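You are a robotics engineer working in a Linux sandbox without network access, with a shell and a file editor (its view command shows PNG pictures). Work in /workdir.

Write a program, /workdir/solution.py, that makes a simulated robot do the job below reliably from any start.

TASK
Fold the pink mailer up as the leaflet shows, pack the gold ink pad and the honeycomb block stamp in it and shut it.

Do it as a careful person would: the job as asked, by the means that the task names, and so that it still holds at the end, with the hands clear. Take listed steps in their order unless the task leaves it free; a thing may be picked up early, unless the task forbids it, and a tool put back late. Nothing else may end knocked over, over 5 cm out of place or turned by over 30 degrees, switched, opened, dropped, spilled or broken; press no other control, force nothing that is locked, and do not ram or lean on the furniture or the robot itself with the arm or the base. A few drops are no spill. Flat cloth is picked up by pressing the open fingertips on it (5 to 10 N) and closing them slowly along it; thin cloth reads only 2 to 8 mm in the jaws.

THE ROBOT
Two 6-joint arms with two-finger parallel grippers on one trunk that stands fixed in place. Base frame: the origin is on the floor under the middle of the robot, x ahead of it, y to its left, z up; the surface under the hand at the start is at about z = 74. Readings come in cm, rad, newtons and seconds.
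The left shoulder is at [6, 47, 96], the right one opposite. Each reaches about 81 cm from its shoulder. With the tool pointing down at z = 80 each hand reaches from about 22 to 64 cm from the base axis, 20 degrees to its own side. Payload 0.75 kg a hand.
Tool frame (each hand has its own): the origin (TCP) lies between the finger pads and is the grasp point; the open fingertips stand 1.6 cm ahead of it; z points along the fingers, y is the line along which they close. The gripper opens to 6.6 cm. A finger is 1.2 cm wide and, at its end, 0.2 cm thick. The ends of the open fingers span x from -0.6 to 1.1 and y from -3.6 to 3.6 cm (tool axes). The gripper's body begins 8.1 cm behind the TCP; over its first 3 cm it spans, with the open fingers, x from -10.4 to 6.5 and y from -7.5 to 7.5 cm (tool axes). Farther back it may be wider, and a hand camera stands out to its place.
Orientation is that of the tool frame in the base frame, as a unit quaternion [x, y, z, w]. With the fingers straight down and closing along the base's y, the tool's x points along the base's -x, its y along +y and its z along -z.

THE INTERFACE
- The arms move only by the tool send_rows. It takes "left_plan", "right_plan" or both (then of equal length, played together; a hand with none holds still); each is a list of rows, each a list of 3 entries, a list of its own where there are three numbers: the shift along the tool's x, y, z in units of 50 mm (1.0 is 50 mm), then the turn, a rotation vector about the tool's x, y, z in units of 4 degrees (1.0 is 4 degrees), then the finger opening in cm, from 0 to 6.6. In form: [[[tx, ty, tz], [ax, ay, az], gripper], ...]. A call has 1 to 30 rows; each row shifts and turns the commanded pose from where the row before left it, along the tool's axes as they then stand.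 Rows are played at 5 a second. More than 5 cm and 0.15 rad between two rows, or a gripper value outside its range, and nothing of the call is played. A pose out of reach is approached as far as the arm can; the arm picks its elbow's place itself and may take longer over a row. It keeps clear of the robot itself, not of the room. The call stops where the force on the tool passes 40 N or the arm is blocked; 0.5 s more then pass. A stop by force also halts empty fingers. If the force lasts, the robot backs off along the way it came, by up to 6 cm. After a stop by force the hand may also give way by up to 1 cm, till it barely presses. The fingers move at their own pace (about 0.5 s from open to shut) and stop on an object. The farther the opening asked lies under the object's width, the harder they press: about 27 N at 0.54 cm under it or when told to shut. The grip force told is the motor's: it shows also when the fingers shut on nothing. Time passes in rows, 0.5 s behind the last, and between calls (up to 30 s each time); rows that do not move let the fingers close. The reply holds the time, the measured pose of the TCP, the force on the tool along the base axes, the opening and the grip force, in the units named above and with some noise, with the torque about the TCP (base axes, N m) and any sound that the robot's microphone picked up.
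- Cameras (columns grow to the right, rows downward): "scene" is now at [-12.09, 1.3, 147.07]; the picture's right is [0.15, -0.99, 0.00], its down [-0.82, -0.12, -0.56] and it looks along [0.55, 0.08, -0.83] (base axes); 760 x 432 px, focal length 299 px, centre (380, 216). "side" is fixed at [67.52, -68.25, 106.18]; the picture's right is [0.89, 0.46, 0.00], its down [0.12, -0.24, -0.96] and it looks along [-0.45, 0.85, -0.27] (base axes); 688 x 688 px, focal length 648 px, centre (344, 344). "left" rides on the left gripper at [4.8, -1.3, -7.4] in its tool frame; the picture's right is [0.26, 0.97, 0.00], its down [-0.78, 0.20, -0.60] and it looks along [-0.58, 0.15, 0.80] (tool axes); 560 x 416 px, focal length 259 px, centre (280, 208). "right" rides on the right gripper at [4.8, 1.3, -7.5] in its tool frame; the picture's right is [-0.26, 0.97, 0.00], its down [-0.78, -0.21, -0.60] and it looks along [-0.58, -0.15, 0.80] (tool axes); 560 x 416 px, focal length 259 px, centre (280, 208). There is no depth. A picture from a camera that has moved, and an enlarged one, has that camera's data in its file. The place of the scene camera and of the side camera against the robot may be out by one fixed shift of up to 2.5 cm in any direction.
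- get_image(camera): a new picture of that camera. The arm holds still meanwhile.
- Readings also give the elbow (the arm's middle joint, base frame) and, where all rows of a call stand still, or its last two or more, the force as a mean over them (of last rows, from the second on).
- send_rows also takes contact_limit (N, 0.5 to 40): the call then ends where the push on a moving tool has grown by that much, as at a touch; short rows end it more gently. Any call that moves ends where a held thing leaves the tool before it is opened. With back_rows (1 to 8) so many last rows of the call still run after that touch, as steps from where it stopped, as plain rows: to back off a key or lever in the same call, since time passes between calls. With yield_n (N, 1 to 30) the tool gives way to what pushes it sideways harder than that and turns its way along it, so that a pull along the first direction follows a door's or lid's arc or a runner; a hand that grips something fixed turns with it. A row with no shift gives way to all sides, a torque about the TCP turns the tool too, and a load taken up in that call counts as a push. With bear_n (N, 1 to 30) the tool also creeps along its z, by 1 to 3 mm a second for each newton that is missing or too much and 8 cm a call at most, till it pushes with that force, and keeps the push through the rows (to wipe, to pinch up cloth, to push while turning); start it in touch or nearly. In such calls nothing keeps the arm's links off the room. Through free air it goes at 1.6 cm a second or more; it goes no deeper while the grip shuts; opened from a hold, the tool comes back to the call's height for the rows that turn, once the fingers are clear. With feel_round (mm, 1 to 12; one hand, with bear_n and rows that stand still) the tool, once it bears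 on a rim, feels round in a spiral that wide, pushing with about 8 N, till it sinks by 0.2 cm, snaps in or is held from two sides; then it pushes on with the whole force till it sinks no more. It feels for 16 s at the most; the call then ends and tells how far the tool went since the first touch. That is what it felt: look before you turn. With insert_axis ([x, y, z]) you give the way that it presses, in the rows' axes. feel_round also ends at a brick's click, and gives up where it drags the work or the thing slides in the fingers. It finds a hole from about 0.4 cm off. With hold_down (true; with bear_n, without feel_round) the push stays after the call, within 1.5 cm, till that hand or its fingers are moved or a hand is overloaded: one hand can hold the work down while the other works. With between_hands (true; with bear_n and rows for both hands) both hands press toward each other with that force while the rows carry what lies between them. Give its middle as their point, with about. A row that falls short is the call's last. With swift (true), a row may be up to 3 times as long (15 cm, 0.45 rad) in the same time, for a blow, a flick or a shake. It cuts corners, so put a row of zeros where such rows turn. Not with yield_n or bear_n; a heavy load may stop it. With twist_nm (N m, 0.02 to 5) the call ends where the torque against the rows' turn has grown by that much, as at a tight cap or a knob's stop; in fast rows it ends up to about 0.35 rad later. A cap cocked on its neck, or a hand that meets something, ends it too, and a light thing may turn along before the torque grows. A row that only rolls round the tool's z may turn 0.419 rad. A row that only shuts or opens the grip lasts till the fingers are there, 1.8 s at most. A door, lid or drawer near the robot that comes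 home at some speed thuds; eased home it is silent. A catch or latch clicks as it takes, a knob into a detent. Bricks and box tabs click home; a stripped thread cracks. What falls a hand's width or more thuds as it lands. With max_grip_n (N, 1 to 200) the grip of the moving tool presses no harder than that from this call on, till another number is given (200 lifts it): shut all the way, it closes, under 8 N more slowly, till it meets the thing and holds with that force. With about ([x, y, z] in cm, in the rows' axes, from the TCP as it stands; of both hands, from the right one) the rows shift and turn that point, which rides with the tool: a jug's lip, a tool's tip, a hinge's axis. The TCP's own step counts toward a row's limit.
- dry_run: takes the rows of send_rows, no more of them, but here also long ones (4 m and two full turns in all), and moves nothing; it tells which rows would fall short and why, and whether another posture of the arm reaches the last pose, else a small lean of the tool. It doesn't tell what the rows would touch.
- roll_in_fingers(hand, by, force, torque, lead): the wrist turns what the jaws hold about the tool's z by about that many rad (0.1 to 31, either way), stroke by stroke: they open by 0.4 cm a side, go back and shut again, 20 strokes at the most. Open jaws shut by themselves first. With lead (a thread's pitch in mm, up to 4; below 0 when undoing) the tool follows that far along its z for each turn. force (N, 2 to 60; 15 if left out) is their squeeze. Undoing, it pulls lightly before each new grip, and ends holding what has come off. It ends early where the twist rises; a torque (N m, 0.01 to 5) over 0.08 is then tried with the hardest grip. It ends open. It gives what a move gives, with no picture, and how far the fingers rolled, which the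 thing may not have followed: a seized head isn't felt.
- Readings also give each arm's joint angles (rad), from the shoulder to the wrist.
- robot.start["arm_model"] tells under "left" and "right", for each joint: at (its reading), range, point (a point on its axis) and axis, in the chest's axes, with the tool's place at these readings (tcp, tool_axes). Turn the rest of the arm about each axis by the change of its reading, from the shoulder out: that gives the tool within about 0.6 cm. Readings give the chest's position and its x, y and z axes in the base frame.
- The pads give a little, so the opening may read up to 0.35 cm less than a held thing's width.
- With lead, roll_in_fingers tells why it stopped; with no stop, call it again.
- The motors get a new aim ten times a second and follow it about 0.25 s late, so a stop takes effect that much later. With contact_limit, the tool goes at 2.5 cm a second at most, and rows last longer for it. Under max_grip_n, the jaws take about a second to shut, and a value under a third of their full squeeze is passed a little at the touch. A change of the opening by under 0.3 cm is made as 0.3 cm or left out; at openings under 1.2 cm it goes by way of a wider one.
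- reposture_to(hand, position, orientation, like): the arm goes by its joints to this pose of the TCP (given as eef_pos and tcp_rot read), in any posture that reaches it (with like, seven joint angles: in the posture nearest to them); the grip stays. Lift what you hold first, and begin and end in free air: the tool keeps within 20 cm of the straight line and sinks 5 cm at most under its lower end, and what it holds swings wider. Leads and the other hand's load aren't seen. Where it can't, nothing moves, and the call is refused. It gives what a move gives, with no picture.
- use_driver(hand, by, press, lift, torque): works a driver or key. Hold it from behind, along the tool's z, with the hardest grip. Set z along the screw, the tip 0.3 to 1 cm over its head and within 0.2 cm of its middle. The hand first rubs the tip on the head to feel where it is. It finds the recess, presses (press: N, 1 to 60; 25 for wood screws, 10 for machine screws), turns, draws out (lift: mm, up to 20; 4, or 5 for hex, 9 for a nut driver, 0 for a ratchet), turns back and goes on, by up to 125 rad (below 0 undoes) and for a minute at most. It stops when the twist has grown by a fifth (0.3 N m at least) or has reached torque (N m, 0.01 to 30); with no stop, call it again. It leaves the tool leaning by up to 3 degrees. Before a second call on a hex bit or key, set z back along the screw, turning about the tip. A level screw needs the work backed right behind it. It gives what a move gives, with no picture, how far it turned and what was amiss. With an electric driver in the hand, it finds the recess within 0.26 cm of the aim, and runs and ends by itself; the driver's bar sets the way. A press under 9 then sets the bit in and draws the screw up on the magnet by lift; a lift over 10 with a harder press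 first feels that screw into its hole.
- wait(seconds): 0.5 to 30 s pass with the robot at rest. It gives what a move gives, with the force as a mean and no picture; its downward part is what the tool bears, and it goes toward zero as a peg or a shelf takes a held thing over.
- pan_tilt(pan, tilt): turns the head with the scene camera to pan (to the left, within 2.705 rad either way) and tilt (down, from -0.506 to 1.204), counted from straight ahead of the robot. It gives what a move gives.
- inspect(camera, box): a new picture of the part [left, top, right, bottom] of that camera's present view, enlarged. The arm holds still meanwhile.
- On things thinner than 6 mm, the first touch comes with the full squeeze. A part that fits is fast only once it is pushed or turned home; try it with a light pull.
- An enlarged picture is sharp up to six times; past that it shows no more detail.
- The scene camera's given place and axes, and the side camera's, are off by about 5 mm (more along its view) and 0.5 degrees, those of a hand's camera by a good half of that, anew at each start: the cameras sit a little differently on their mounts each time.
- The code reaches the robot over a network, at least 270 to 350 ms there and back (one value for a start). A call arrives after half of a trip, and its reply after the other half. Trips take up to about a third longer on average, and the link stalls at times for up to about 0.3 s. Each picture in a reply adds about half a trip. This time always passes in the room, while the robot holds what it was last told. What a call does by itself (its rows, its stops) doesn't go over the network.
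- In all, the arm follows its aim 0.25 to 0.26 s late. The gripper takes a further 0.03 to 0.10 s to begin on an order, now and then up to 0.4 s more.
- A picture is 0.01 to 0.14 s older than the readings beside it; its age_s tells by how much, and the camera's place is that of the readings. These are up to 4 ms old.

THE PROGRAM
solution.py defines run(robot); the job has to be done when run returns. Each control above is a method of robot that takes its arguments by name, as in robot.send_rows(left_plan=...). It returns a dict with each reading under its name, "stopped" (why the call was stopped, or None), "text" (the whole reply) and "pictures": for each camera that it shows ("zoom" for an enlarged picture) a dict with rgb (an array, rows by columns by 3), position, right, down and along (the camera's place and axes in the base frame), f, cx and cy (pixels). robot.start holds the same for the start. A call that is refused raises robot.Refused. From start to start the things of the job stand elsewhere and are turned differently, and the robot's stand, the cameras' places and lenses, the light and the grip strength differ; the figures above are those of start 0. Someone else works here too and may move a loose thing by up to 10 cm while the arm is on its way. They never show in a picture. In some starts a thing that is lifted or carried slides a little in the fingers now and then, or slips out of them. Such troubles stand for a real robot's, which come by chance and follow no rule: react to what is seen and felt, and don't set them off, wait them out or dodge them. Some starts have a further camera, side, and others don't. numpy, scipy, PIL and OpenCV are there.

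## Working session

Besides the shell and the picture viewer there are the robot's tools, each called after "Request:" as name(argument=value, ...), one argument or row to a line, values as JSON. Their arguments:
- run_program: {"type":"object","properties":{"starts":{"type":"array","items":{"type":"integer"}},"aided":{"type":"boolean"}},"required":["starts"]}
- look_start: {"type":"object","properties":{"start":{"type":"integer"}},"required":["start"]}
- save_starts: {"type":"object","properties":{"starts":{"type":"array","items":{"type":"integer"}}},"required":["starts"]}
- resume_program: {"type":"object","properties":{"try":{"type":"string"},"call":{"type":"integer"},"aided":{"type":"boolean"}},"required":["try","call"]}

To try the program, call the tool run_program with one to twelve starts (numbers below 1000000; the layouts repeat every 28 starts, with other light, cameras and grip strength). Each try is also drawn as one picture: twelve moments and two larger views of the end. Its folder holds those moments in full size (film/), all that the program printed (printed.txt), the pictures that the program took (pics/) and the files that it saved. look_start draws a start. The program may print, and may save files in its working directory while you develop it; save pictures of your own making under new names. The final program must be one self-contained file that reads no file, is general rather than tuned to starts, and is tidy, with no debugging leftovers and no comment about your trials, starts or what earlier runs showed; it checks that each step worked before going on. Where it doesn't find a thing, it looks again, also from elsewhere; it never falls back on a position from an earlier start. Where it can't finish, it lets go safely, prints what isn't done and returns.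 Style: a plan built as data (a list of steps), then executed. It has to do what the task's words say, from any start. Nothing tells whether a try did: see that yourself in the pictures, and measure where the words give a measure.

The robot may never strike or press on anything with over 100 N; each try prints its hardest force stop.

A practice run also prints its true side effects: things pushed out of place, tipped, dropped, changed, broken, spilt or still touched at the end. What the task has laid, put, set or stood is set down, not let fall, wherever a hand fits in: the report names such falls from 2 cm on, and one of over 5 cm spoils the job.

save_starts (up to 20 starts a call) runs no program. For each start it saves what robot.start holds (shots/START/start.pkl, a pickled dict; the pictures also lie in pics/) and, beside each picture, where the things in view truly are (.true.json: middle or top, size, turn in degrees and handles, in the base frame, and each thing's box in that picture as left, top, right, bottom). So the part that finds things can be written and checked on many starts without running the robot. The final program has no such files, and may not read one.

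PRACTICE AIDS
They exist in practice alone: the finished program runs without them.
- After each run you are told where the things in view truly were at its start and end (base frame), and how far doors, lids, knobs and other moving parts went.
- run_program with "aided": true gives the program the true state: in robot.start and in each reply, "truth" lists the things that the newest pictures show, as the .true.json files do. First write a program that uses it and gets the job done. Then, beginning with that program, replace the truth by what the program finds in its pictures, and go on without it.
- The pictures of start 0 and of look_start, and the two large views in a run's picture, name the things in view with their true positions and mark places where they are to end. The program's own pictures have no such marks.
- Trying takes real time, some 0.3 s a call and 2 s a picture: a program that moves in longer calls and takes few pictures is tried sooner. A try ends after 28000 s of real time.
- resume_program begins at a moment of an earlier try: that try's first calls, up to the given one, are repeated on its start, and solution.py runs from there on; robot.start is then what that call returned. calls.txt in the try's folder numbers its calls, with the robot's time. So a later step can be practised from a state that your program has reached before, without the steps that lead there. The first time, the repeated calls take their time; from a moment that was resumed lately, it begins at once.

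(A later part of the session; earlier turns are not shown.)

```bash
cd /workdir/dev; cat p3_job.py
```

```text
# ---------------------------------------------------------------- the job

HEAD_TILT = 0.95
FLAT_PLACE = Frame(27.0, 0.0, -90.0)      # the flat blank lies clear of the leaflet here
HALF_WAY = Frame(39.0, 0.0, -90.0)
WORK_PLACE = Frame(41.0, 0.0, -90.0)      # with its lid up it stands clear of the robot's deck here
ROOM = Frame(0.0, 0.0, 0.0)
CLOSING_PLACE = Frame(34.0, -3.5, -88.0)  # both hands reach round the open lid here
SIDES = {-1: "left", 1: "right"}
WALLS = {-1: "front", 1: "back"}
EARS = {-1: "front ear", 1: "back ear"}
GRASP = 0.6                               # height of the fingertips over the foot of a thing that they hold
LIKENESS = 0.5                            # a thing's print has to match this well

# Places for the left hand to press the bottom down, out of the right hand's way:
# x and y, azimuth, tilt and roll of the tool, opening and force.
HOLD_AT_FRONT = (0, -4.5, 270, 11, 0, OPEN, 18)
HOLD_ASLANT = (1, -2.2, 125, 45, 180, OPEN, 13)
HOLD_AT_BACK = (1, 2.3, 90, 14, 180, OPEN, 18)
HOLD_BETWEEN_WALLS = (1.5, 0, 180, 12, 180, 4, 18)
HOLD_FOR_NUDGING = (-0.5, 0, 180, 18, 180, 3, 18)
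HOLD_FOR_ROLLING = (3.2, -2, 180, 18, 180, 2, 18)

# Stages of curling a side: the outer wall's fold, the bend above it, the hand's tilt and its place on the inner wall.
CURL = [(52, 3, 36, 4.9), (70, 3, 30, 4.3), (86, 8, 24, 3.0), (88, 35, 22, 2.8), (88, 60, 20, 3.3), (87, 80, 18, 4.0),
        (86, 97, 15, 4.6), (86, 112, 10, 4.9)]

# Looks at the blank for the calibration, as the right hand takes them:
# azimuth, tilt and roll of the tool, the point looked at (mailer's frame) and the TCP's height over it.
CALIBRATION_LOOKS = [(60, 10, 0, (3, 5), 22), (90, 35, 0, (2, 4), 11), (90, 30, -90, (6, 10), 13),
                     (30, 20, 0, (4, 10), 13), (90, 30, 90, (6, 2), 14), (125, 25, 0, (4, 6), 14),
                     (90, 10, 150, (12, 5), 15), (80, 10, -130, (12, 5), 15)]
NEARBY = sorted(((x, y) for x in (0, 3, 6) for y in range(-6, 16, 3)), key=np.linalg.norm)   # for looks out of reach


def square(centre, half):
    return ROOM.world([(centre[0] + x, centre[1] + y, 0) for x in (-half, half) for y in (-half, half)])


def clearance(blank, place):
    """How far a place lies outside the flat blank (cm)."""
    return -cv2.pointPolygonTest(np.float32(OUTLINE), tuple(blank.local((*place[:2], TABLE))[:2]), True)


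class Job:
    def __init__(self, robot):
        self.robot = robot
        self.rig = Rig(robot)
        self.overview = None              # the scene camera, not enlarged
        self.scene_error = np.zeros(6)
        self.frame = None                 # where the mailer is
        self.folds = dict.fromkeys(FLAPS, 0.0)
        self.calibrated = False
        self.lying = {}                   # where each thing was last seen
        self.clicked = set()              # the sides whose tabs were heard to click home
        self.spread = False               # whether the left ears have been folded a second time
        self.packed = set()
        self.lid = 0.0                    # how far the lid is down, as seen from the side

    # ------------------------------------------------ moving

    def at(self, side, x, y, z, azimuth, tilt, roll=0.0, opening=0.0, finger=0, push=(0, 0, 0), nod=0.0):
        """A goal in the mailer's frame, given for its right side and mirrored for the left."""
        axes = pointing(azimuth if side > 0 else 180 - azimuth, tilt, side * roll) @ about("y", nod)
        return goal(self.frame, (side * x, y, z), axes, opening, side * finger, np.multiply(push, (side, 1, 1)))

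    def rise(self, arms, height):
        paths = {}
        for arm in arms:
            aim = arm.aim()
            paths[arm] = [aim._replace(position=aim.position + UP * max(0, TABLE + height - aim.position[2]),
                                       push=np.zeros(3))]
        self.rig.move(paths, 12, slack=np.inf)

    def park(self, arms=None, height=14):
        arms = arms or self.rig.arms
        self.rise(arms, height)
        self.rig.swing({arm: goal(ROOM, (30, -arm.side * 38, 22), pointing(arm.side * 60, 10), arm.opening)
                        for arm in arms})

    def go(self, side, goals, speed=5):
        self.rig.move({self.rig.arm(side): goals}, speed)

    def shifted(self, aim, shift):
        return aim._replace(position=aim.position + self.frame.axes @ np.asarray(shift, float))

    def let_go(self, side, opening):
        aim = self.rig.arm(side).aim()._replace(push=np.zeros(3))
        self.go(side, [aim, aim._replace(opening=opening), aim._replace(opening=opening)])

    def back_off(self):
        """Draw the hands out backward from wherever they are, the one that presses down last."""
        for arm in sorted(self.rig.arms, key=lambda arm: -arm.push[2]):
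            if arm.fingertip()[2] < TABLE + 20:
                aim = Goal(*arm.pose(), min(arm.width + 1, OPEN), np.zeros(3))
                self.rig.move({arm: [aim, aim, aim._replace(position=aim.position - 9 * aim.axes[:, 2])]}, 5, slack=np.inf)

    # ------------------------------------------------ looking

    def scene(self, corners):
        """An enlarged scene picture that holds these points: its colours and the camera as told."""
        pixels = self.corrected(self.overview).project(corners)
        size = 2 * self.overview.centre
        middle = (pixels.min(0) + pixels.max(0)) / 2
        half = min((np.ptp(pixels, axis=0) / size).max(), 1) * size / 2
        middle = np.clip(middle, half, size - half)
        box = [int(v) for v in np.r_[middle - half, middle + half]]
        picture = self.robot.inspect(camera="scene", box=box)["pictures"]["zoom"]
        return Colours(picture["rgb"]), Camera.of(picture)

    def corrected(self, told):
        return told.moved(self.scene_error, told.position)

    def hand_picture(self, arm):
        """A picture of a hand's camera once the arm is at rest: its colours, the camera as told and as it is."""
        self.rig.pause()
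        picture = self.robot.get_image(camera=arm.name)["pictures"][arm.name]
        told = Camera.of(picture)
        return Colours(picture["rgb"]), told, hand_camera(arm, arm.angles, told, arm.offset, arm.mount)

    def look(self, expected=None, settled=False):
        """Find the mailer's place and folds anew. `expected` gives the flaps that were worked on."""
        expected = expected or {}
        folds = {**self.folds, **expected}
        for side in self.clicked:
            if ("outer", side) in expected:
                folds.update(locked_side(side))
        loose = [] if settled else springy_flaps(folds)
        for _ in range(3):
            corners = self.frame.world(np.vstack([*panels(self.folds).values(), *panels(folds).values()]))
            colours, told = self.scene(np.vstack([corners + shift for shift in square((0, 0), 3) - TABLE * UP]))
            frame, found, quality = Shape(colours, self.corrected(told)).fit(self.frame, folds, list(expected), loose)
            shift, self.frame = apart(frame, self.frame), frame
            if shift < 3:
                break
        if quality < 0.03:
            raise Failed("the mailer is not clearly seen")
        self.folds = found
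        return shift

    def find_blank(self):
        """Find the flat blank with the scene camera: its rough place and the view of it."""
        colours, told = self.scene(ROOM.world([(15, -45, 0), (15, 45, 0), (70, 0, 0)]))
        frame = search_blank(colours, told)
        if frame is None:
            raise Failed("the flat mailer is not to be seen")
        colours, told = self.scene(frame.world(lifted(OUTLINE * 1.15, 0)))
        sighting = match_blank(colours, told, frame, frame.world((0, 0, 0)), np.array([1, 1, 1.5, 0.01, 0.01, 0.04]))
        if sighting is None:
            raise Failed("the mailer's outline is not clear")
        return frame, View(None, None, told, sighting)

    def view_blank_by_hand(self, arm):
        views = []
        for azimuth, tilt, roll, point, height in CALIBRATION_LOOKS:
            axes = pointing(arm.side * azimuth, tilt, arm.side * roll)
            sight = axes @ [-0.35, 0, 0.93]
            position = self.frame.world((arm.side * point[0], point[1], 0)) + sight * height / sight[2]
            position[0] = np.clip(position[0], 27, 46)
            aims = (Goal(position + (x, -arm.side * y, 0), axes, OPEN, np.zeros(3)) for x, y in NEARBY)
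            aim = next((aim for aim in aims if arm.posture(aim) is not None), None)
            if aim is None:
                continue
            self.rig.swing({arm: aim})
            colours, told, camera = self.hand_picture(arm)
            sighting = match_blank(colours, camera, self.frame, arm.pose()[0], np.array([1.5, 1.5, 0.7, 0.05, 0.05, 0.05]))
            if sighting is not None:
                views.append(View(arm, arm.angles, told, sighting))
        self.park([arm])
        if len(views) < 5:
            raise Failed(f"the {arm.name} hand's camera does not show the mailer")
        return views

    def spot_item(self, item, centre, reach, floor=0.0):
        """Where the camera of a thing's hand shows it near a point, or None."""
        colours, _, camera = self.hand_picture(self.rig.arm(item.side))
        place, likeness = match_item(item, colours.rgb, camera, centre, reach, floor)
        return place if likeness > LIKENESS else None

    def find_item(self, item):
        """Find a thing on the table: with the scene camera, else with its hand's camera from above."""
        for centre in ((42, -item.side * 34), (40, 0)):
            colours, told = self.scene(square(centre, 24))
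            place, likeness = match_item(item, colours.rgb, self.corrected(told), centre, 22)
            if likeness > LIKENESS:
                self.lying[item] = place
                return place
        for x, y in ((32, 32), (44, 32), (40, 48), (28, 48)):
            self.rig.swing({self.rig.arm(item.side): self.item_hand(Frame(x, -item.side * y, -90 + 60 * item.side), 0, 20, OPEN)})
            place = self.spot_item(item, (x, -item.side * y), 16)
            if place is not None:
                self.lying[item] = place
                return place
        raise Failed(f"the {item.name} is not to be seen")

    # ------------------------------------------------ getting ready

    def calibrate_hands(self):
        """Look at the flat blank with all cameras, to learn how the arms' readings and the cameras are off."""
        self.park()
        self.robot.pan_tilt(pan=0.0, tilt=HEAD_TILT)
        self.overview = Camera.of(self.robot.get_image(camera="scene")["pictures"]["scene"])
        rough, view = self.find_blank()
        views = [view]
        self.scene_error, self.frame, _ = calibrate(self.rig.arms, views, rough)
        for arm in self.rig.arms:
            views += self.view_blank_by_hand(arm)
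            self.scene_error, self.frame, rest = calibrate(self.rig.arms, views, rough)
        self.calibrated = self.look() < 0.7 and rest < 0.6

    def in_the_way(self, item):
        if item not in self.lying:
            return True
        place = self.lying[item]
        return abs(place.y) < 34 or min(clearance(blank, place) for blank in between(self.frame, FLAT_PLACE)) < 5

    def set_aside(self, item):
        self.find_item(item)
        if self.in_the_way(item):
            places = [Frame(x, -item.side * y, -90 - 15 * item.side) for y in (37, 40, 43, 46) for x in (36, 40)]
            target = max(places, key=lambda place: min(6.5, *(clearance(blank, place)
                                                              for blank in between(self.frame, FLAT_PLACE))))
            self.move_item(item, target, self.put_on_table)

    def square_blank(self):
        """Press both hands on the flat blank and slide it square in front of the robot."""
        def hands(z, push=0):
            return {arm: goal(self.frame, (arm.side * 12, 9, z), self.frame.axes.T @ pointing(arm.side * 70, 30),
                              push=(0, 0, -push)) for arm in self.rig.arms}

        self.approach(lambda: hands(10))
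        self.rig.move({arm: [hands(2)[arm], hands(0.6)[arm], hands(0.6, 7)[arm]] for arm in self.rig.arms})
        self.drag(self.rig.arms, [self.frame._replace(x=min(self.frame.x, FLAT_PLACE.x + 2)), FLAT_PLACE], False)

    # ------------------------------------------------ holding and sliding

    def approach(self, aims):
        """Bring hands over the mailer, and follow it if it has been moved meanwhile."""
        for _ in range(3):
            self.rig.swing(aims())
            if self.look(settled=True) < 1:
                return
        raise Failed("the mailer does not stay in its place")

    def hold(self, side, x, y, azimuth, tilt, roll, opening, force):
        """Press the mailer's bottom onto the table with both fingertips."""
        def spot(z, push=0):
            return self.at(side, x, y, z, azimuth, tilt, roll, opening, push=(0, 0, -push))

        self.approach(lambda: {self.rig.arm(side): spot(12)})
        self.go(side, [spot(2), spot(CARD + 0.6 * np.sin(np.radians(tilt)), force)], 8)
        self.look(settled=True)

    def hold_side_wall(self, side):
        """Pinch a locked side wall and press it down."""
        def hand(z, opening, push=0):
            return self.at(side, 8.9, -0.7, z, 180, 0, -90, opening, push=(0, 0, -push), nod=11)

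        self.approach(lambda: {self.rig.arm(side): hand(12, 3.5)})
        self.go(side, [hand(2.3, 3.5)] + [hand(2.3, 0)] * 3 + [hand(2.3, 0, 10)], 6)
        self.look(settled=True)

    def hold_front_wall(self, side):
        def hand(z, opening, push=0):
            return self.at(side, 0.6, -HALF_WIDTH + 0.1, z, 180, 15, 180, opening, push=(0, 0, -push))

        self.approach(lambda: {self.rig.arm(side): hand(12, 3)})
        self.go(side, [hand(2.9, 3)] + [hand(2.9, 0)] * 3 + [hand(2.9, 0, 12)], 6)
        self.look(settled=True)

    def drag(self, arms, places, turning=True):
        """Take the mailer through places with the hands that press on it."""
        start, steps = self.frame, [self.frame]
        for place in places:
            steps += between(steps[-1], place)[1:]
        paths = {}
        for arm in arms:
            aim = arm.aim()
            tip = start.local(np.r_[arm.fingertip()[:2], (aim.position + TIP * aim.axes[:, 2])[2]])
            path = [goal(step, tip, (start if turning else step).axes.T @ aim.axes, aim.opening) for step in steps]
            ways = [b.position - a.position for a, b in zip(path, path[1:])]
            paths[arm] = [step._replace(push=3 * way / max(np.linalg.norm(way), 1) - 6 * UP)
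                          for step, way in zip(path + path[-1:], [0 * UP] + ways + ways[-1:])]
        self.rig.follow(paths, 5)
        self.rig.move({arm: [arm.aim()._replace(position=np.r_[arm.pose()[0][:2], arm.aim().position[2]], push=-6 * UP)]
                       for arm in arms})
        self.frame = places[-1]

    def slide(self, place, hold):
< truncated lines 292-455 >
...e, stage, max(bend, least), tilt, 0, -0.8, along)
                       for stage, least, tilt, along in CURL], 4)

    def uncurl_side(self, side, stages):
        self.go(side, [self.roll_fingers(side, outer, bend, 8, lift, -1) for outer, bend, lift in (*stages, (35, 45, 5))], 5)

    def ear_fingers(self, back, front, lift=0.0, force=0.0, y=0.0):
        """The left hand with the flanks of its fingers on the top edges of the left ears."""
        places = hinged({"back": back, "front": front, **{(ear, 1): self.folds[ear, -1] for ear in EARS.values()}})
        tips = np.array([places[ear, 1][0] @ [EAR_X + 4.5, end * (HALF_WIDTH + 4.85), CARD / 2] + places[ear, 1][1]
                         for end, ear in EARS.items()])
        return self.at(-1, tips[:, 0].min() - 2.5, tips[:, 1].mean() + y, tips[:, 2].max() + 0.58 + lift,
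                       180, 74, 0, min(OPEN, np.ptp(tips[:, 1])), push=(0, 0, -force))

    def draw_walls_upright(self):
        """Draw the left ears together, which stands the long walls up and brings the right ears low enough to roll over.

        The walls must not lean inward either, or the side's top would land on them."""
        y, bend = -0.6, self.folds["top", 1] + self.folds["inner", 1]
        for _ in range(3):
            back, front = self.folds["back"], self.folds["front"]
            self.approach(lambda: {self.rig.left: self.shifted(self.ear_fingers(back, front, 8), (-3, 0, 0))})
            self.rig.follow({self.rig.left: [self.ear_fingers(back, front, lift) for lift in (6, 2, 1)]}, 6)
            path = [self.ear_fingers(angle, angle, 0, 8, y) for angle in np.linspace(max(back, front), 94, 4)]
            self.go(-1, [self.ear_fingers(back, front, 0, 4), *path], 2)
            opening = 2.0
            for _ in range(3):
                self.go(-1, [path[-1]._replace(opening=opening)], 2)
                self.look({"back": 88, "front": 88, **bent_side(1, 30, bend)})
                if self.folds["back"] >= 90:
                    opening += 0.5
                elif self.folds["back"] < 85 or self.folds["back"] < 88 and self.folds["front"] < 85:
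                    opening -= 0.6
                else:
                    break
            if min(self.folds["back"], self.folds["front"]) >= 82:
                return
            y += np.clip(0.08 * (self.folds["front"] - self.folds["back"]), -0.5, 0.5)
            self.release_walls()
            self.look({"back": back, "front": front, **bent_side(1, 45, bend)})
        raise Failed("the long walls do not stand upright")

    def release_walls(self):
        self.go(-1, [self.ear_fingers(88, 88, 3)], 3)
        self.rise([self.rig.left], 14)

    def roll_side(self, side):
        """Roll a bent side over its ears until the tabs click into the bottom."""
        if side > 0:
            self.draw_walls_upright()
        else:
            self.hold_side_wall(1)
        self.curl_side(side)
        if self.press_tabs_home(side):
            self.clicked.add(side)
            self.leave_side_wall(side)
        else:
            self.uncurl_side(side, ((86, 150, 0), (86, 120, 0), (70, 95, 0), (50, 75, 0), (35, 55, 1)))
        if side > 0:
            self.release_walls()
        else:
            self.leave_side_wall(1)

    def press_tabs_home(self, side):
        """Pinch a side that is rolled half over. Tells whether its tabs clicked.

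        Leaning the hand one way lifts the tabs over the bottom; leaning it back pushes them into their slots."""
        def pinch(tilt, push=0, sink=0.0, **options):
            x, _, z = self.frame.local(arm.fingertip())
            aim = self.at(side, np.clip(side * x, 8.3, 9.3), -0.6, max(z - sink, 0.8), 180, tilt, -90, push=(0, 0, -push), nod=11)
            self.rig.move({arm: [aim] * 3}, 2, **options)

        arm, self.rig.heard = self.rig.arm(side), ""
        self.go(side, [self.roll_fingers(side, *stage) for stage in (
            (86, 132, 2), (87, 145, -3, 0.3), (88, 157, -4, 0.5, 0.2), (90, 166, 0, 1.2, 0.5))], 3)
        for lean in (3, 6, 9, 12, 15):
            pinch(lean, 0, 0.2)
            if lean > 5 and arm.width < 1.06:
                break
        # If leaning back is not enough, a lighter grip slides down the wall and drags the tabs along.
        for tilt, push, sink, grip in ([(tilt, 8, 0.3, 200) for tilt in range(lean - 6, -12, -5)]
                                       + [(-4, 24, 0.6, grip) for grip in (12, 14, 16)]):
            pinch(tilt, push, sink, max_grip_n=grip)
            if "click" in self.rig.heard:
                break
        pinch(0, 8, max_grip_n=200)
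        return "click" in self.rig.heard

    # ------------------------------------------------ packing

    def item_hand(self, place, y, z, opening):
        """A hand astride a thing that lies at a place."""
        return goal(place, (0, y, z), pointing(90, 17, 180), opening)

    def grasp_way(self, item, place, target):
        """The place, turned by half turns so that the hand can carry the thing from there to the target."""
        ways = sorted((place._replace(yaw=place.yaw + turn) for turn in (-360, -180, 0, 180, 360)),
                      key=lambda way: abs(way.yaw - target.yaw))
        for way in ways:
            if self.rig.arm(item.side).reaches([self.item_hand(way, 0, z, 0) for z in (10, GRASP)]
                                               + [self.item_hand(step, 0, 4, 0) for step in between(way, target)]):
                return way
        raise Failed(f"the {item.name} is out of reach")

    def holds(self, item):
        arm = self.rig.arm(item.side)
        return arm.opening < 1 and abs(arm.width - item.width) < 0.6

    def pick(self, item, target):
        """Grasp a thing, looking at it again on the way down. Gives the place where it lay."""
        arm, place = self.rig.arm(item.side), self.grasp_way(item, self.lying[item], target)
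        self.rig.swing({arm: self.item_hand(place, 0, 10, OPEN)})
        for height in (10, 4):
            self.rig.follow({arm: [self.item_hand(place, 0.2, height, OPEN)] * 2}, 6)
            seen = self.spot_item(item, place, 6)
            if seen is not None:
                seen = seen._replace(yaw=(seen.yaw - place.yaw + 90) % 180 - 90 + place.yaw)
            if seen is None or apart(seen, place) > 4:
                raise Failed(f"the {item.name} is not where it was")
            place = seen
        self.rig.follow({arm: [self.item_hand(place, 0.2, z, OPEN) for z in (3, 2.4, GRASP)]}, 4)
        self.rig.move({arm: [arm.aim()._replace(opening=0)]}, 8, max_grip_n=25)
        self.rig.pause()
        if not self.holds(item):
            raise Failed(f"the {item.name} is not in the hand")
        return place

    def carry(self, item, goals, speed):
        self.rig.move({self.rig.arm(item.side): goals}, speed, carrying=True)
        if not self.holds(item):
            raise Failed(f"the {item.name} has slipped out of the hand")

    def release(self, item, place, floor):
        """Set a thing down on a floor of that height."""
        arm, gap = self.rig.arm(item.side), item.width + 0.6
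        self.carry(item, [self.item_hand(place, 0.2, floor + GRASP - 0.1, 0)], 4)
        self.rig.move({arm: [self.item_hand(place, 0.2, floor + GRASP - 0.1, gap)] * 3}, 20, max_grip_n=200)
        self.go(item.side, [self.item_hand(place, -0.1, 3, gap), self.item_hand(place, -1.1, 9, gap)], 5)

    def move_item(self, item, target, put):
        """Carry a thing low over the table to a target and put it away from there."""
        place = self.pick(item, target)
        try:
            self.carry(item, [self.item_hand(step, 0.2, 4, 0) for step in between(place, target)], 10)
            put(item, target)
        except Failed:
            if self.holds(item):
                self.rise([self.rig.arm(item.side)], 11)
                self.carry(item, [self.item_hand(target, 0.2, 9.5, 0)], 8)
                self.release(item, target, 0)
            raise

    def put_on_table(self, item, place):
        self.release(item, place, 0)
        self.lying[item] = self.spot_item(item, place, 4) or self.lying[item]

    def beside_box(self, item, x, y):
        return Frame(*self.frame.world((item.side * x, y, 0))[:2], self.frame.yaw)

    def put_in_box(self, item, _):
        if self.look(settled=True) > 3:
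            raise Failed("the mailer has been moved")
        slot = self.beside_box(item, item.slot, 0.1)
        self.carry(item, [self.item_hand(self.beside_box(item, 19, -3), 0, 9.5, 0), self.item_hand(slot, -1.4, 9.5, 0)], 8)
        self.carry(item, [self.item_hand(slot, -0.3, 8, 0)], 4)
        self.release(item, slot, CARD)
        seen = self.spot_item(item, slot, 3, CARD)
        self.go(item.side, [self.item_hand(self.beside_box(item, 26, -3), 0, 13, item.width + 0.6)], 12)
        if seen is not None:
            self.packed.add(item)

    def pack(self, item):
        self.find_item(item)
        self.move_item(item, self.beside_box(item, 26, -3), self.put_in_box)

    # ------------------------------------------------ lid

    def tuck_fingers(self, angle, opening, x=5.2, force=0.0):
        """The right hand with the tuck flap between its fingers, from the side."""
        axes, shift = hinged({"back": 89, "tuck": angle})["tuck"]
        return goal(self.frame, axes @ [x, TUCK_Y + 3, CARD / 2] + shift, about("x", angle) @ pointing(180, 84, 180),
                    opening, push=(0, force, 0))

    def fold_tuck(self):
        self.hold_front_wall(-1)
        self.rig.swing({self.rig.right: self.tuck_fingers(0, 4, 14)})
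        self.go(1, [self.tuck_fingers(0, 4)] + [self.tuck_fingers(0, 0)] * 3, 6)
        for angles in ((15, 30, 45), (60, 75), (90, 100), (112,)):
            self.go(1, [self.tuck_fingers(angle, 0, force=1 + angle / 50) for angle in angles], 4)
        self.go(1, [self.tuck_fingers(angle, 0) for angle in (95, 80, 62)] + [self.tuck_fingers(62, 2.5)] * 2
                + [self.tuck_fingers(62, 2.5, 15)], 6)
        self.let_go(-1, 2)

    def lid_fingers(self, lid, tuck, spare=0.0, tilt=17):
        """The right hand astride the lid's front crease: one fingertip on the tuck flap and one on the lid."""
        places = hinged({"back": 90, "lid": lid, "tuck": tuck})
        tip = places["tuck"][0] @ [-2.5, TUCK_Y + 3.2, 0] + places["tuck"][1]
        axes, shift = places["lid"]
        span = (shift - tip) @ axes[:, 2] / (np.r_[0, polar(1, tilt)] @ axes[:, 2])
        return self.at(1, *tip, 90, tilt, -90, min(span + spare, OPEN), 1)

    def backstop(self, y, z, force=0.0, x=2):
        """The left hand with the flank of its shut fingers behind the back wall."""
        return goal(self.frame, (-x, HALF_WIDTH + 0.45 + y, z), pointing(0, 65, 0) @ about("x", 19), push=(0, -force, 0))

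    def wing_finger(self, side, angle, force=0.0, give=0.0):
        """A hand with its nearer fingertip on the outside of a wing and the other behind the lid."""
        x, y = polar(3.7, angle)
        y += give * np.interp(angle, (0, 20, 60, 90, 125), (0, 1.3, 1.2, 0.5, 0))
        opening = np.interp(angle, (90, 110, 135, 150, 180), (OPEN, 5.2, 3.6, 2.5, 0))
        push = polar(force, -90 - angle)
        return self.at(side, WING_X + x, HALF_WIDTH - 0.2 - y, 12, np.interp(angle, (20, 90), (192, 180)), 72, 0,
                       opening, 1, (*push, 0))

    def fold_wing(self, side):
        self.hold_front_wall(-side)
        start = self.wing_finger(side, -25)
        self.rig.swing({self.rig.arm(side): self.shifted(start, (5 * side, -1, 0))})
        self.go(side, [start], 6)
        for angles in ((0, 10, 20), (32, 45), (58, 70), (80, 90), (100, 110), (122, 135), (150, 165)):
            self.go(side, [self.wing_finger(side, angle, min(1 + angle / 30, 5) * (angle < 130), 1) for angle in angles], 4)
        self.go(side, [self.wing_finger(side, 180)] * 4, 4)
        self.go(side, [self.wing_finger(side, angle) for angle in (160, 140, 120, 100, 80)], 5)
        self.go(side, [self.at(side, 18, 2.5, 14, 180, 72, 0, OPEN, 1)], 8)
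        self.let_go(-side, 2)

    def tuck_lid_in(self):
        """Bend the tuck flap and take the lid down until the flap is inside, while the left hand backs the box."""
        def lower(stages):
            self.rig.follow({right: [self.lid_fingers(max(lid, self.lid), tuck, spare) for lid, tuck, spare in stages],
                             left: [self.backstop(0, 4.2, np.interp(tuck, (85, 105), (0, 4))) for _, tuck, _ in stages]}, 3)

        left, right = self.rig.arms
        self.approach(lambda: {left: self.backstop(2, 9, x=16)})
        self.rig.follow({left: [self.backstop(1.5, 4.5), self.backstop(0.6, 4.2), self.backstop(0.2, 4.2)]}, 7)
        start = self.lid_fingers(self.lid, 55, 4, tilt=20)
        self.rig.swing({right: self.shifted(start, (16, 0, 3))})
        self.go(1, [self.shifted(start, (0, 0, 2.5))], 10)
        self.rig.follow({right: [self.shifted(start, (0, 0, 1)), start]}, 3)
        lower([(5, 70, 3), (15, 86, 2), (26, 96, 1), (36, 102, 0.3), (45, 107, 0)])
        for more in (0, 6, 12):
            lower([(53, 111 + more, 0), (59, 113 + more, 0), (65, 113 + more, 0), (70, 110 + more, 0)])
            if right.pose()[0][2] < self.lid_fingers(70, 110 + more).position[2] + 0.9:
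                return
            lower([(50, 108 + more, 0)])
        raise Failed("the tuck flap lands on the front wall")

    def lid_presser(self, y, z, force=0.0):
        return self.at(1, -2.5, y, z, 90, -4, -90, OPEN, -1, (0, 0, -force))

    def press_lid(self):
        """Press the lid down with the farther fingertip, which is over it; the other keeps clear of the front wall."""
        _, y, z = self.frame.local(self.rig.right.fingertip(-1))
        self.go(1, [self.lid_presser(y, z - 0.2, 2), self.lid_presser(y - 0.6, 6.4, 10), self.lid_presser(y - 0.6, 6.4, 12)], 3)
        self.go(1, [self.lid_presser(y - 0.6, 9), self.lid_presser(y - 0.6, 14)], 4)

    def measure_lid(self):
        """Look at the box from its side, where it shows if the lid stands ajar."""
        self.park()
        self.look({"lid": 90, "tuck": 90})
        self.rig.swing({self.rig.right: self.at(1, 16, -1, 11, 180, 58, 0, OPEN)})
        colours, _, camera = self.hand_picture(self.rig.right)
        shape = Shape(colours, camera, 27)
        choices = [{"lid": lid, "tuck": 90 if lid > 62 else 66} for lid in range(90, -1, -2)]
        frame = shape.place(self.frame, shape.best(self.frame, self.folds, choices, 3), (3, 1.5))
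        self.folds = shape.best(frame, self.folds, choices, 1.5)
        self.lid = self.folds["lid"]

    def shut_lid(self):
        try:
            if self.lid > 62:
                self.approach(lambda: {self.rig.right: self.lid_presser(-0.5, 13)})
            else:
                self.tuck_lid_in()
            self.press_lid()
        except Failed as trouble:
            print(f"Could not take the lid down: {trouble}")
            self.back_off()
        self.measure_lid()
```

```bash
cd /workdir/dev; sed -n 290,458p p3_job.py; cat p4_plan.py
```

```text
    def slide(self, place, hold):
        self.hold(-1, *hold)
        self.drag([self.rig.left], [place])

    def slide_box(self, place):
        self.hold_front_wall(-1)
        self.drag([self.rig.left], [place])
        self.let_go(-1, 2)

    # ------------------------------------------------ front and back wall

    def pry(self, side, y, edge, crease):
        """Catch a flat flap's edge with one fingertip and carry it up, so that it stays a little raised."""
        def tip(x, z, tilt=8):
            return self.at(side, x, y, z, 180, tilt, 90, 5, -1)

        self.rig.swing({self.rig.arm(side): tip(edge + 2, 8)})
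        self.go(side, [tip(edge + 1.4, 2), tip(edge + 0.9, -0.25)], 6)
        self.go(side, [tip(edge - 1, -0.25)], 2)
        self.go(side, [tip(edge - 1, 0.9)], 1)
        arc = [np.add(polar((edge - crease - 1) * (1 - 0.08 * part), 50 * part), (crease, 0.4))
               for part in (0.4, 0.6, 0.8, 1)]
        self.go(side, [tip(x, z, 8 + 2 * z) for x, z in arc], 3)
        self.go(side, [tip(edge + 2, arc[-1][1], 20)], 8)

    def wall_finger(self, end, x, angle, force=0.0, opening=4.5, yaw=0.0):
        """The right hand with a finger behind the front (-1) or back (+1) wall, and one before it."""
        y, z = polar(4.4, angle)
        roll = 90 - end * np.interp(angle, (20, 90, 145), (0, 90, 105 + 5 * end))
        push = polar(force, angle + 90)
        return self.at(1, x, end * (HALF_WIDTH + y), z + np.interp(angle, (0, 15, 90), (0.15, 0.4, 0.2)),
                       180 + end * yaw, np.interp(angle, (0, 20), (45, 52)), roll, opening, -1,
                       (0, end * push[0], push[1]))

    def lift_wall(self, end, hold):
        """Pry an ear up, slip a finger under it and lift its wall, which then stays half way up."""
        ear = EARS[end], 1
        self.hold(-1, *hold)
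        for _ in range(3):
            if self.folds[ear] < 13:
                self.pry(1, end * 8.6, EAR_END, EAR_X)
                self.rise([self.rig.right], 9)
                self.look({ear: 18}, settled=True)
        if self.folds[ear] < 6:
            raise Failed("the ear stays flat")
        self.rig.swing({self.rig.right: self.wall_finger(end, 17, 40)})
        self.go(1, [self.shifted(self.wall_finger(end, x, 0), 0.3 * UP) for x in (16.5, 11.5)], 7)
        for lift in (0, 0.2, 0.4):
            self.go(1, [self.shifted(self.wall_finger(end, x, 0), (lift + z) * UP)
                        for x, z in ((11.5, 0.3), (10.2, 0), (8.2, 0))], 3)
            if self.frame.local(self.rig.right.fingertip(-1))[0] < EAR_X + 0.5:
                break
        self.go(1, [self.wall_finger(end, 8.2, angle, 2.5 + 0.055 * angle) for angle in np.linspace(10, 96 + 6 * end, 9)], 4)
        self.go(1, [self.wall_finger(end, 8.8, angle) for angle in (80, 60, 40, 25)] + [self.wall_finger(end, 17, 25)], 7)

    def crease_wall(self, end, hold):
        """Fold a half raised wall far over. Its ear is pressed flat on the way, or it would dig in."""
        self.hold(-1, *hold)
        first = max(self.folds[WALLS[end]] - 12, 20)
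        self.rig.swing({self.rig.right: self.wall_finger(end, 17, max(first, 40))})
        self.go(1, [self.wall_finger(end, 16.5, first), self.wall_finger(end, 7.2, first)], 6)
        self.go(1, [self.wall_finger(end, 7.2, *stage) for stage in (
            (max(first, 50), 2), (65, 3), (80, 4), (86, 4, 0.7), (86, 4, 0.7, 26), (100, 6, 1, 18))], 4)
        self.go(1, [self.wall_finger(end, 7.4, *stage) for stage in (
            (110, 8, 1.8, 8), (120, 9, 3.3), (130, 10, 4.5), (140, 10, 5), (148 + 4 * end, 11, 5.3))], 4)
        self.go(1, [self.wall_finger(end, 7.8, angle) for angle in (135, 110, 85, 60)] + [self.wall_finger(end, 17, 60)], 7)

    def nudge_walls(self):
        """Push the long walls upright and let them come back slowly: then they rest as steep as they can."""
        self.hold(-1, *HOLD_FOR_NUDGING)
        self.rig.swing({self.rig.right: self.at(1, 7, -10, 12, 180, 30)})
        self.go(1, [self.at(1, 7, y, z, 180, 30, push=(0, force, 0)) for y, z, force in (
            (-10, 4.5, 0), (-6, 4.8, 2), (-10, 4.5, 0), (-10, 12, 0))] + [self.at(1, 18, -10, 13, 180, 40)], 6)
        self.rig.swing({self.rig.right: self.at(1, 19, 11, 13, 180, 52)})
        self.go(1, [self.at(1, x, y, z, azimuth, 52, push=(0, -force, 0)) for x, y, z, azimuth, force in (
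            (16, 11.5, 2.5, 180, 0), (8.2, 11, 2.2, 180, 0), (7.6, 6.2, 4, 198, 4), (8.2, 11, 2.5, 180, 0),
            (16, 11.5, 4, 180, 0), (20, 11, 14, 180, 0))], 6)

    # ------------------------------------------------ ears

    def ear_finger(self, side, end, wall, angle, force=0.0):
        """A hand with its shut fingers on the outside of an ear."""
        axes, shift = hinged({WALLS[end]: wall, (EARS[end], 1): angle})[EARS[end], 1]
        azimuth = np.interp(angle, (50, 130), (180, 150)) if end > 0 else 180
        return self.at(side, *(axes @ [EAR_X + 4.2, end * (HALF_WIDTH + 3), -0.3] + shift), azimuth,
                       np.interp(angle, (50, 130), (45, 33)), push=force * axes[:, 2])

    def fold_ear(self, side, end):
        self.hold(-side, *HOLD_BETWEEN_WALLS)
        wall = self.folds[WALLS[end]]
        start = self.ear_finger(side, end, wall, -50)
        self.rig.swing({self.rig.arm(side): self.shifted(start, (4 * side, 0, 5))})
        self.go(side, [self.shifted(start, (4 * side, 0, 1)), start], 7)
        self.go(side, [self.ear_finger(side, end, np.interp(angle, (0, 40), (wall, wall + 8)), angle, 1 + angle / 70)
                       for angle in np.linspace(-25, 150, 12)], 5)
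        self.go(side, [self.ear_finger(side, end, wall, angle) for angle in (120, 90, 60, 40)], 7)

    def spread_ears(self):
        """Push the open left hand through between the left ears, so that they stay out of their side wall's way."""
        def hand(x, z, force=0):
            return self.at(-1, x, 0, z, 180, 62, 0, OPEN, push=(-force, 0, 0))

        self.hold_side_wall(1)
        self.rig.swing({self.rig.left: hand(17, 13)})
        self.go(-1, [hand(15, 9), hand(14, 3)], 7)
        self.go(-1, [hand(11, 3, 2), hand(7, 3, 6), hand(3.8, 3, 6)], 4)
        self.go(-1, [hand(8, 3), hand(14, 4), hand(16, 12)], 7)
        self.leave_side_wall(1)
        self.spread = True

    # ------------------------------------------------ side walls

    def hold_for_side(self, side):
        if side > 0:
            self.hold(-1, *HOLD_FOR_ROLLING)
        else:
            self.hold_side_wall(1)

    def leave_side_wall(self, side):
        self.let_go(side, 3)
        self.go(side, [self.at(side, 8.9, -0.7, z, 180, 0, -90, 3, nod=11) for z in (3, 13)], 6)

    def inner_wall_point(self, outer, bend, along, lift=0.0):
        """X and z of a point of the inner wall, with the outer wall and the two creases above it folded so far."""
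        axes, shift = hinged(bent_side(1, outer, bend))["inner", 1]
        return (axes @ [INNER_X + along, 0, CARD / 2 + lift] + shift)[::2]

    def side_edge_height(self, side):
        return panels(self.folds)["inner", side][1, 2]

    def raise_side(self, side):
        """Pry a side flap up, reach under it and carry it over, so that it stays half raised."""
        def tip(radius, angle, tilt):
            x, z = polar(radius, angle)
            return self.at(side, HALF_LENGTH + x, 0, z + 0.2, 180, tilt, 90, 5, -1)

        self.hold_for_side(side)
        for _ in range(3):
            if self.side_edge_height(side) < 1.4:
                self.pry(side, 0, SIDE_END, HALF_LENGTH)
                self.look(bent_side(side, 8, 12), settled=True)
        if self.side_edge_height(side) < 1:
            raise Failed("the side flap stays flat")
        self.rig.swing({self.rig.arm(side): tip(17, 25, 40)})
        self.go(side, [tip(14.6, 4, 40), tip(13, 1.5, 42), tip(10.4, 3, 42)], 5)
        self.go(side, [tip(np.interp(angle, (0, 40, 105), (10.4, 9.9, 9.5)), angle, np.interp(angle, (40, 105), (42, 25)))
                       for angle in np.linspace(10, 105, 10)], 6)
        self.go(side, [tip(10, 85, 25), tip(11, 65, 25), tip(13, 50, 25), tip(18, 48, 25)], 8)
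        if side < 0:
            self.leave_side_wall(1)

    def roll_fingers(self, side, outer, bend, tilt, lift=0.0, squeeze=0.0, along=4.9):
        """A hand with one fingertip so far along the inner wall, and one outside the outer wall."""
        x, z = self.inner_wall_point(outer, bend, along, -0.25)
        span = HALF_LENGTH + 0.3 + z / np.tan(np.radians(max(outer, 45))) - x
        return self.at(side, x, -0.7, z + lift, 180, tilt, np.interp(tilt, (18, 38), (-90, -20)),
                       np.clip(span / np.cos(np.radians(tilt)) - squeeze, 0, OPEN), -1, nod=11)

    def curl_side(self, side):
        """Stand a raised side up and bend it over its ears. Pushed near its top, it gives at the first crease there."""
        outer, bend = self.folds["outer", side], self.folds["top", side] + self.folds["inner", side]
        first = self.roll_fingers(side, max(outer - 12, 3), max(bend - 15, 3), 38, 0, -0.8)
        self.rig.swing({self.rig.arm(side): self.shifted(first, (4.5 * side, 0, 5))})
        self.go(side, [self.shifted(first, (3 * side, 0, 0)), first], 6)
        self.go(side, [self.roll_fingers(side, stage, max(bend, least), tilt, 0, -0.8, along)
                       for stage, least, tilt, along in CURL], 4)

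    def uncurl_side(self, side, stages):


# ---------------------------------------------------------------- the plan

# What a step is called, what it does, how to tell that it is done, the folds that it should leave,
# how often it may be tried, and whether the job can go on without it.
Step = namedtuple("Step", "name action done folds tries optional", defaults=({}, 3, False))


def make_plan(job):
    """The steps in the order of the leaflet."""
    def folded(name, angle):
        return lambda: job.folds[name] >= angle

    def at_place(place, tolerance):
        return lambda: apart(job.frame, place) < tolerance

    def lift(end, hold):
        return Step(f"lift the {WALLS[end]} wall", partial(job.lift_wall, end, hold), folded(WALLS[end], 25),
                    {WALLS[end]: 43, (EARS[end], 1): 30}, 4)

    def crease(end, hold, least, rest):
        return Step(f"crease the {WALLS[end]} wall", partial(job.crease_wall, end, hold), folded(WALLS[end], least),
                    {WALLS[end]: rest, (EARS[end], 1): 10})

    def slide(place, action):
        return Step(f"slide the mailer to x = {place.x:.0f}", action, at_place(place, 1.5), {}, 3, True)

    def raise_side(side):
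        return Step(f"raise the {SIDES[side]} side", partial(job.raise_side, side), folded(("outer", side), 30),
                    bent_side(side, 45, 12), 4)

    def roll_side(side):
        return Step(f"roll the {SIDES[side]} side over and lock it", partial(job.roll_side, side),
                    lambda: is_locked(job.folds, side), {**bent_side(side, 45, 80), "back": 88, "front": 88})

    return [
        Step("calibrate arms and cameras", job.calibrate_hands, lambda: job.calibrated),
        *[Step(f"move the {item.name} out of the way", partial(job.set_aside, item),
               lambda item=item: not job.in_the_way(item), {}, 4) for item in (PAD, STAMP)],
        slide(FLAT_PLACE, job.square_blank),
        lift(1, HOLD_AT_FRONT),
        slide(HALF_WAY, partial(job.slide, HALF_WAY, HOLD_AT_FRONT)),
        crease(1, HOLD_ASLANT, 55, 63),
        slide(WORK_PLACE, partial(job.slide, WORK_PLACE, HOLD_AT_BACK)),
        lift(-1, HOLD_AT_BACK),
        crease(-1, HOLD_AT_BACK, 60, 73),
        *[Step(f"fold the {SIDES[side]} {EARS[end]} in", partial(job.fold_ear, side, end), folded((EARS[end], side), 55),
               {(EARS[end], side): 75}) for side in (1, -1) for end in (1, -1)],
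        Step("stand the long walls up", job.nudge_walls, lambda: job.folds["back"] + job.folds["front"] >= 136,
             {"back": 63, "front": 73}, 1, True),
        raise_side(1),
        roll_side(1),
        Step("fold the left ears further in", job.spread_ears,
             lambda: job.spread and min(job.folds[ear, -1] for ear in EARS.values()) >= 76,
             {(ear, -1): 90 for ear in EARS.values()}, 2, True),
        raise_side(-1),
        roll_side(-1),
        *[Step(f"pack the {item.name}", partial(job.pack, item), lambda item=item: item in job.packed, {}, 4)
          for item in (PAD, STAMP)],
        slide(CLOSING_PLACE, partial(job.slide_box, CLOSING_PLACE)),
        Step("fold the tuck flap", job.fold_tuck, folded("tuck", 42), {"tuck": 56}),
        *[Step(f"fold the {SIDES[side]} wing", partial(job.fold_wing, side), folded(("wing", side), 82),
               {("wing", side): 95}) for side in (1, -1)],
        Step("shut the lid", job.shut_lid, lambda: job.lid >= 86, {}, 5),
    ]


def attempt(job, step):
    """Try a step once, take the hands away and look at what has come of it."""
    try:
        step.action()
    except (Failed, job.robot.Refused) as trouble:
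        print(f"Could not {step.name}: {trouble}")
        job.back_off()
    job.park()
    if job.calibrated:
        job.look(step.folds)


def execute(job, plan):
    """Work through the plan. Gives the steps that are left undone."""
    for number, step in enumerate(plan):
        try:
            for _ in range(step.tries):
                if not step.done():
                    attempt(job, step)
        except (Failed, job.robot.Refused) as trouble:
            print(f"Cannot go on: {trouble}")
            return plan[number:]
        if not step.done() and not step.optional:
            return plan[number:]
    return []


def run(robot):
    job = Job(robot)
    undone = execute(job, make_plan(job))
    if undone:
        print("Not done: " + "; ".join(step.name for step in undone))
    else:
        print("The mailer is folded, packed and shut.")
```

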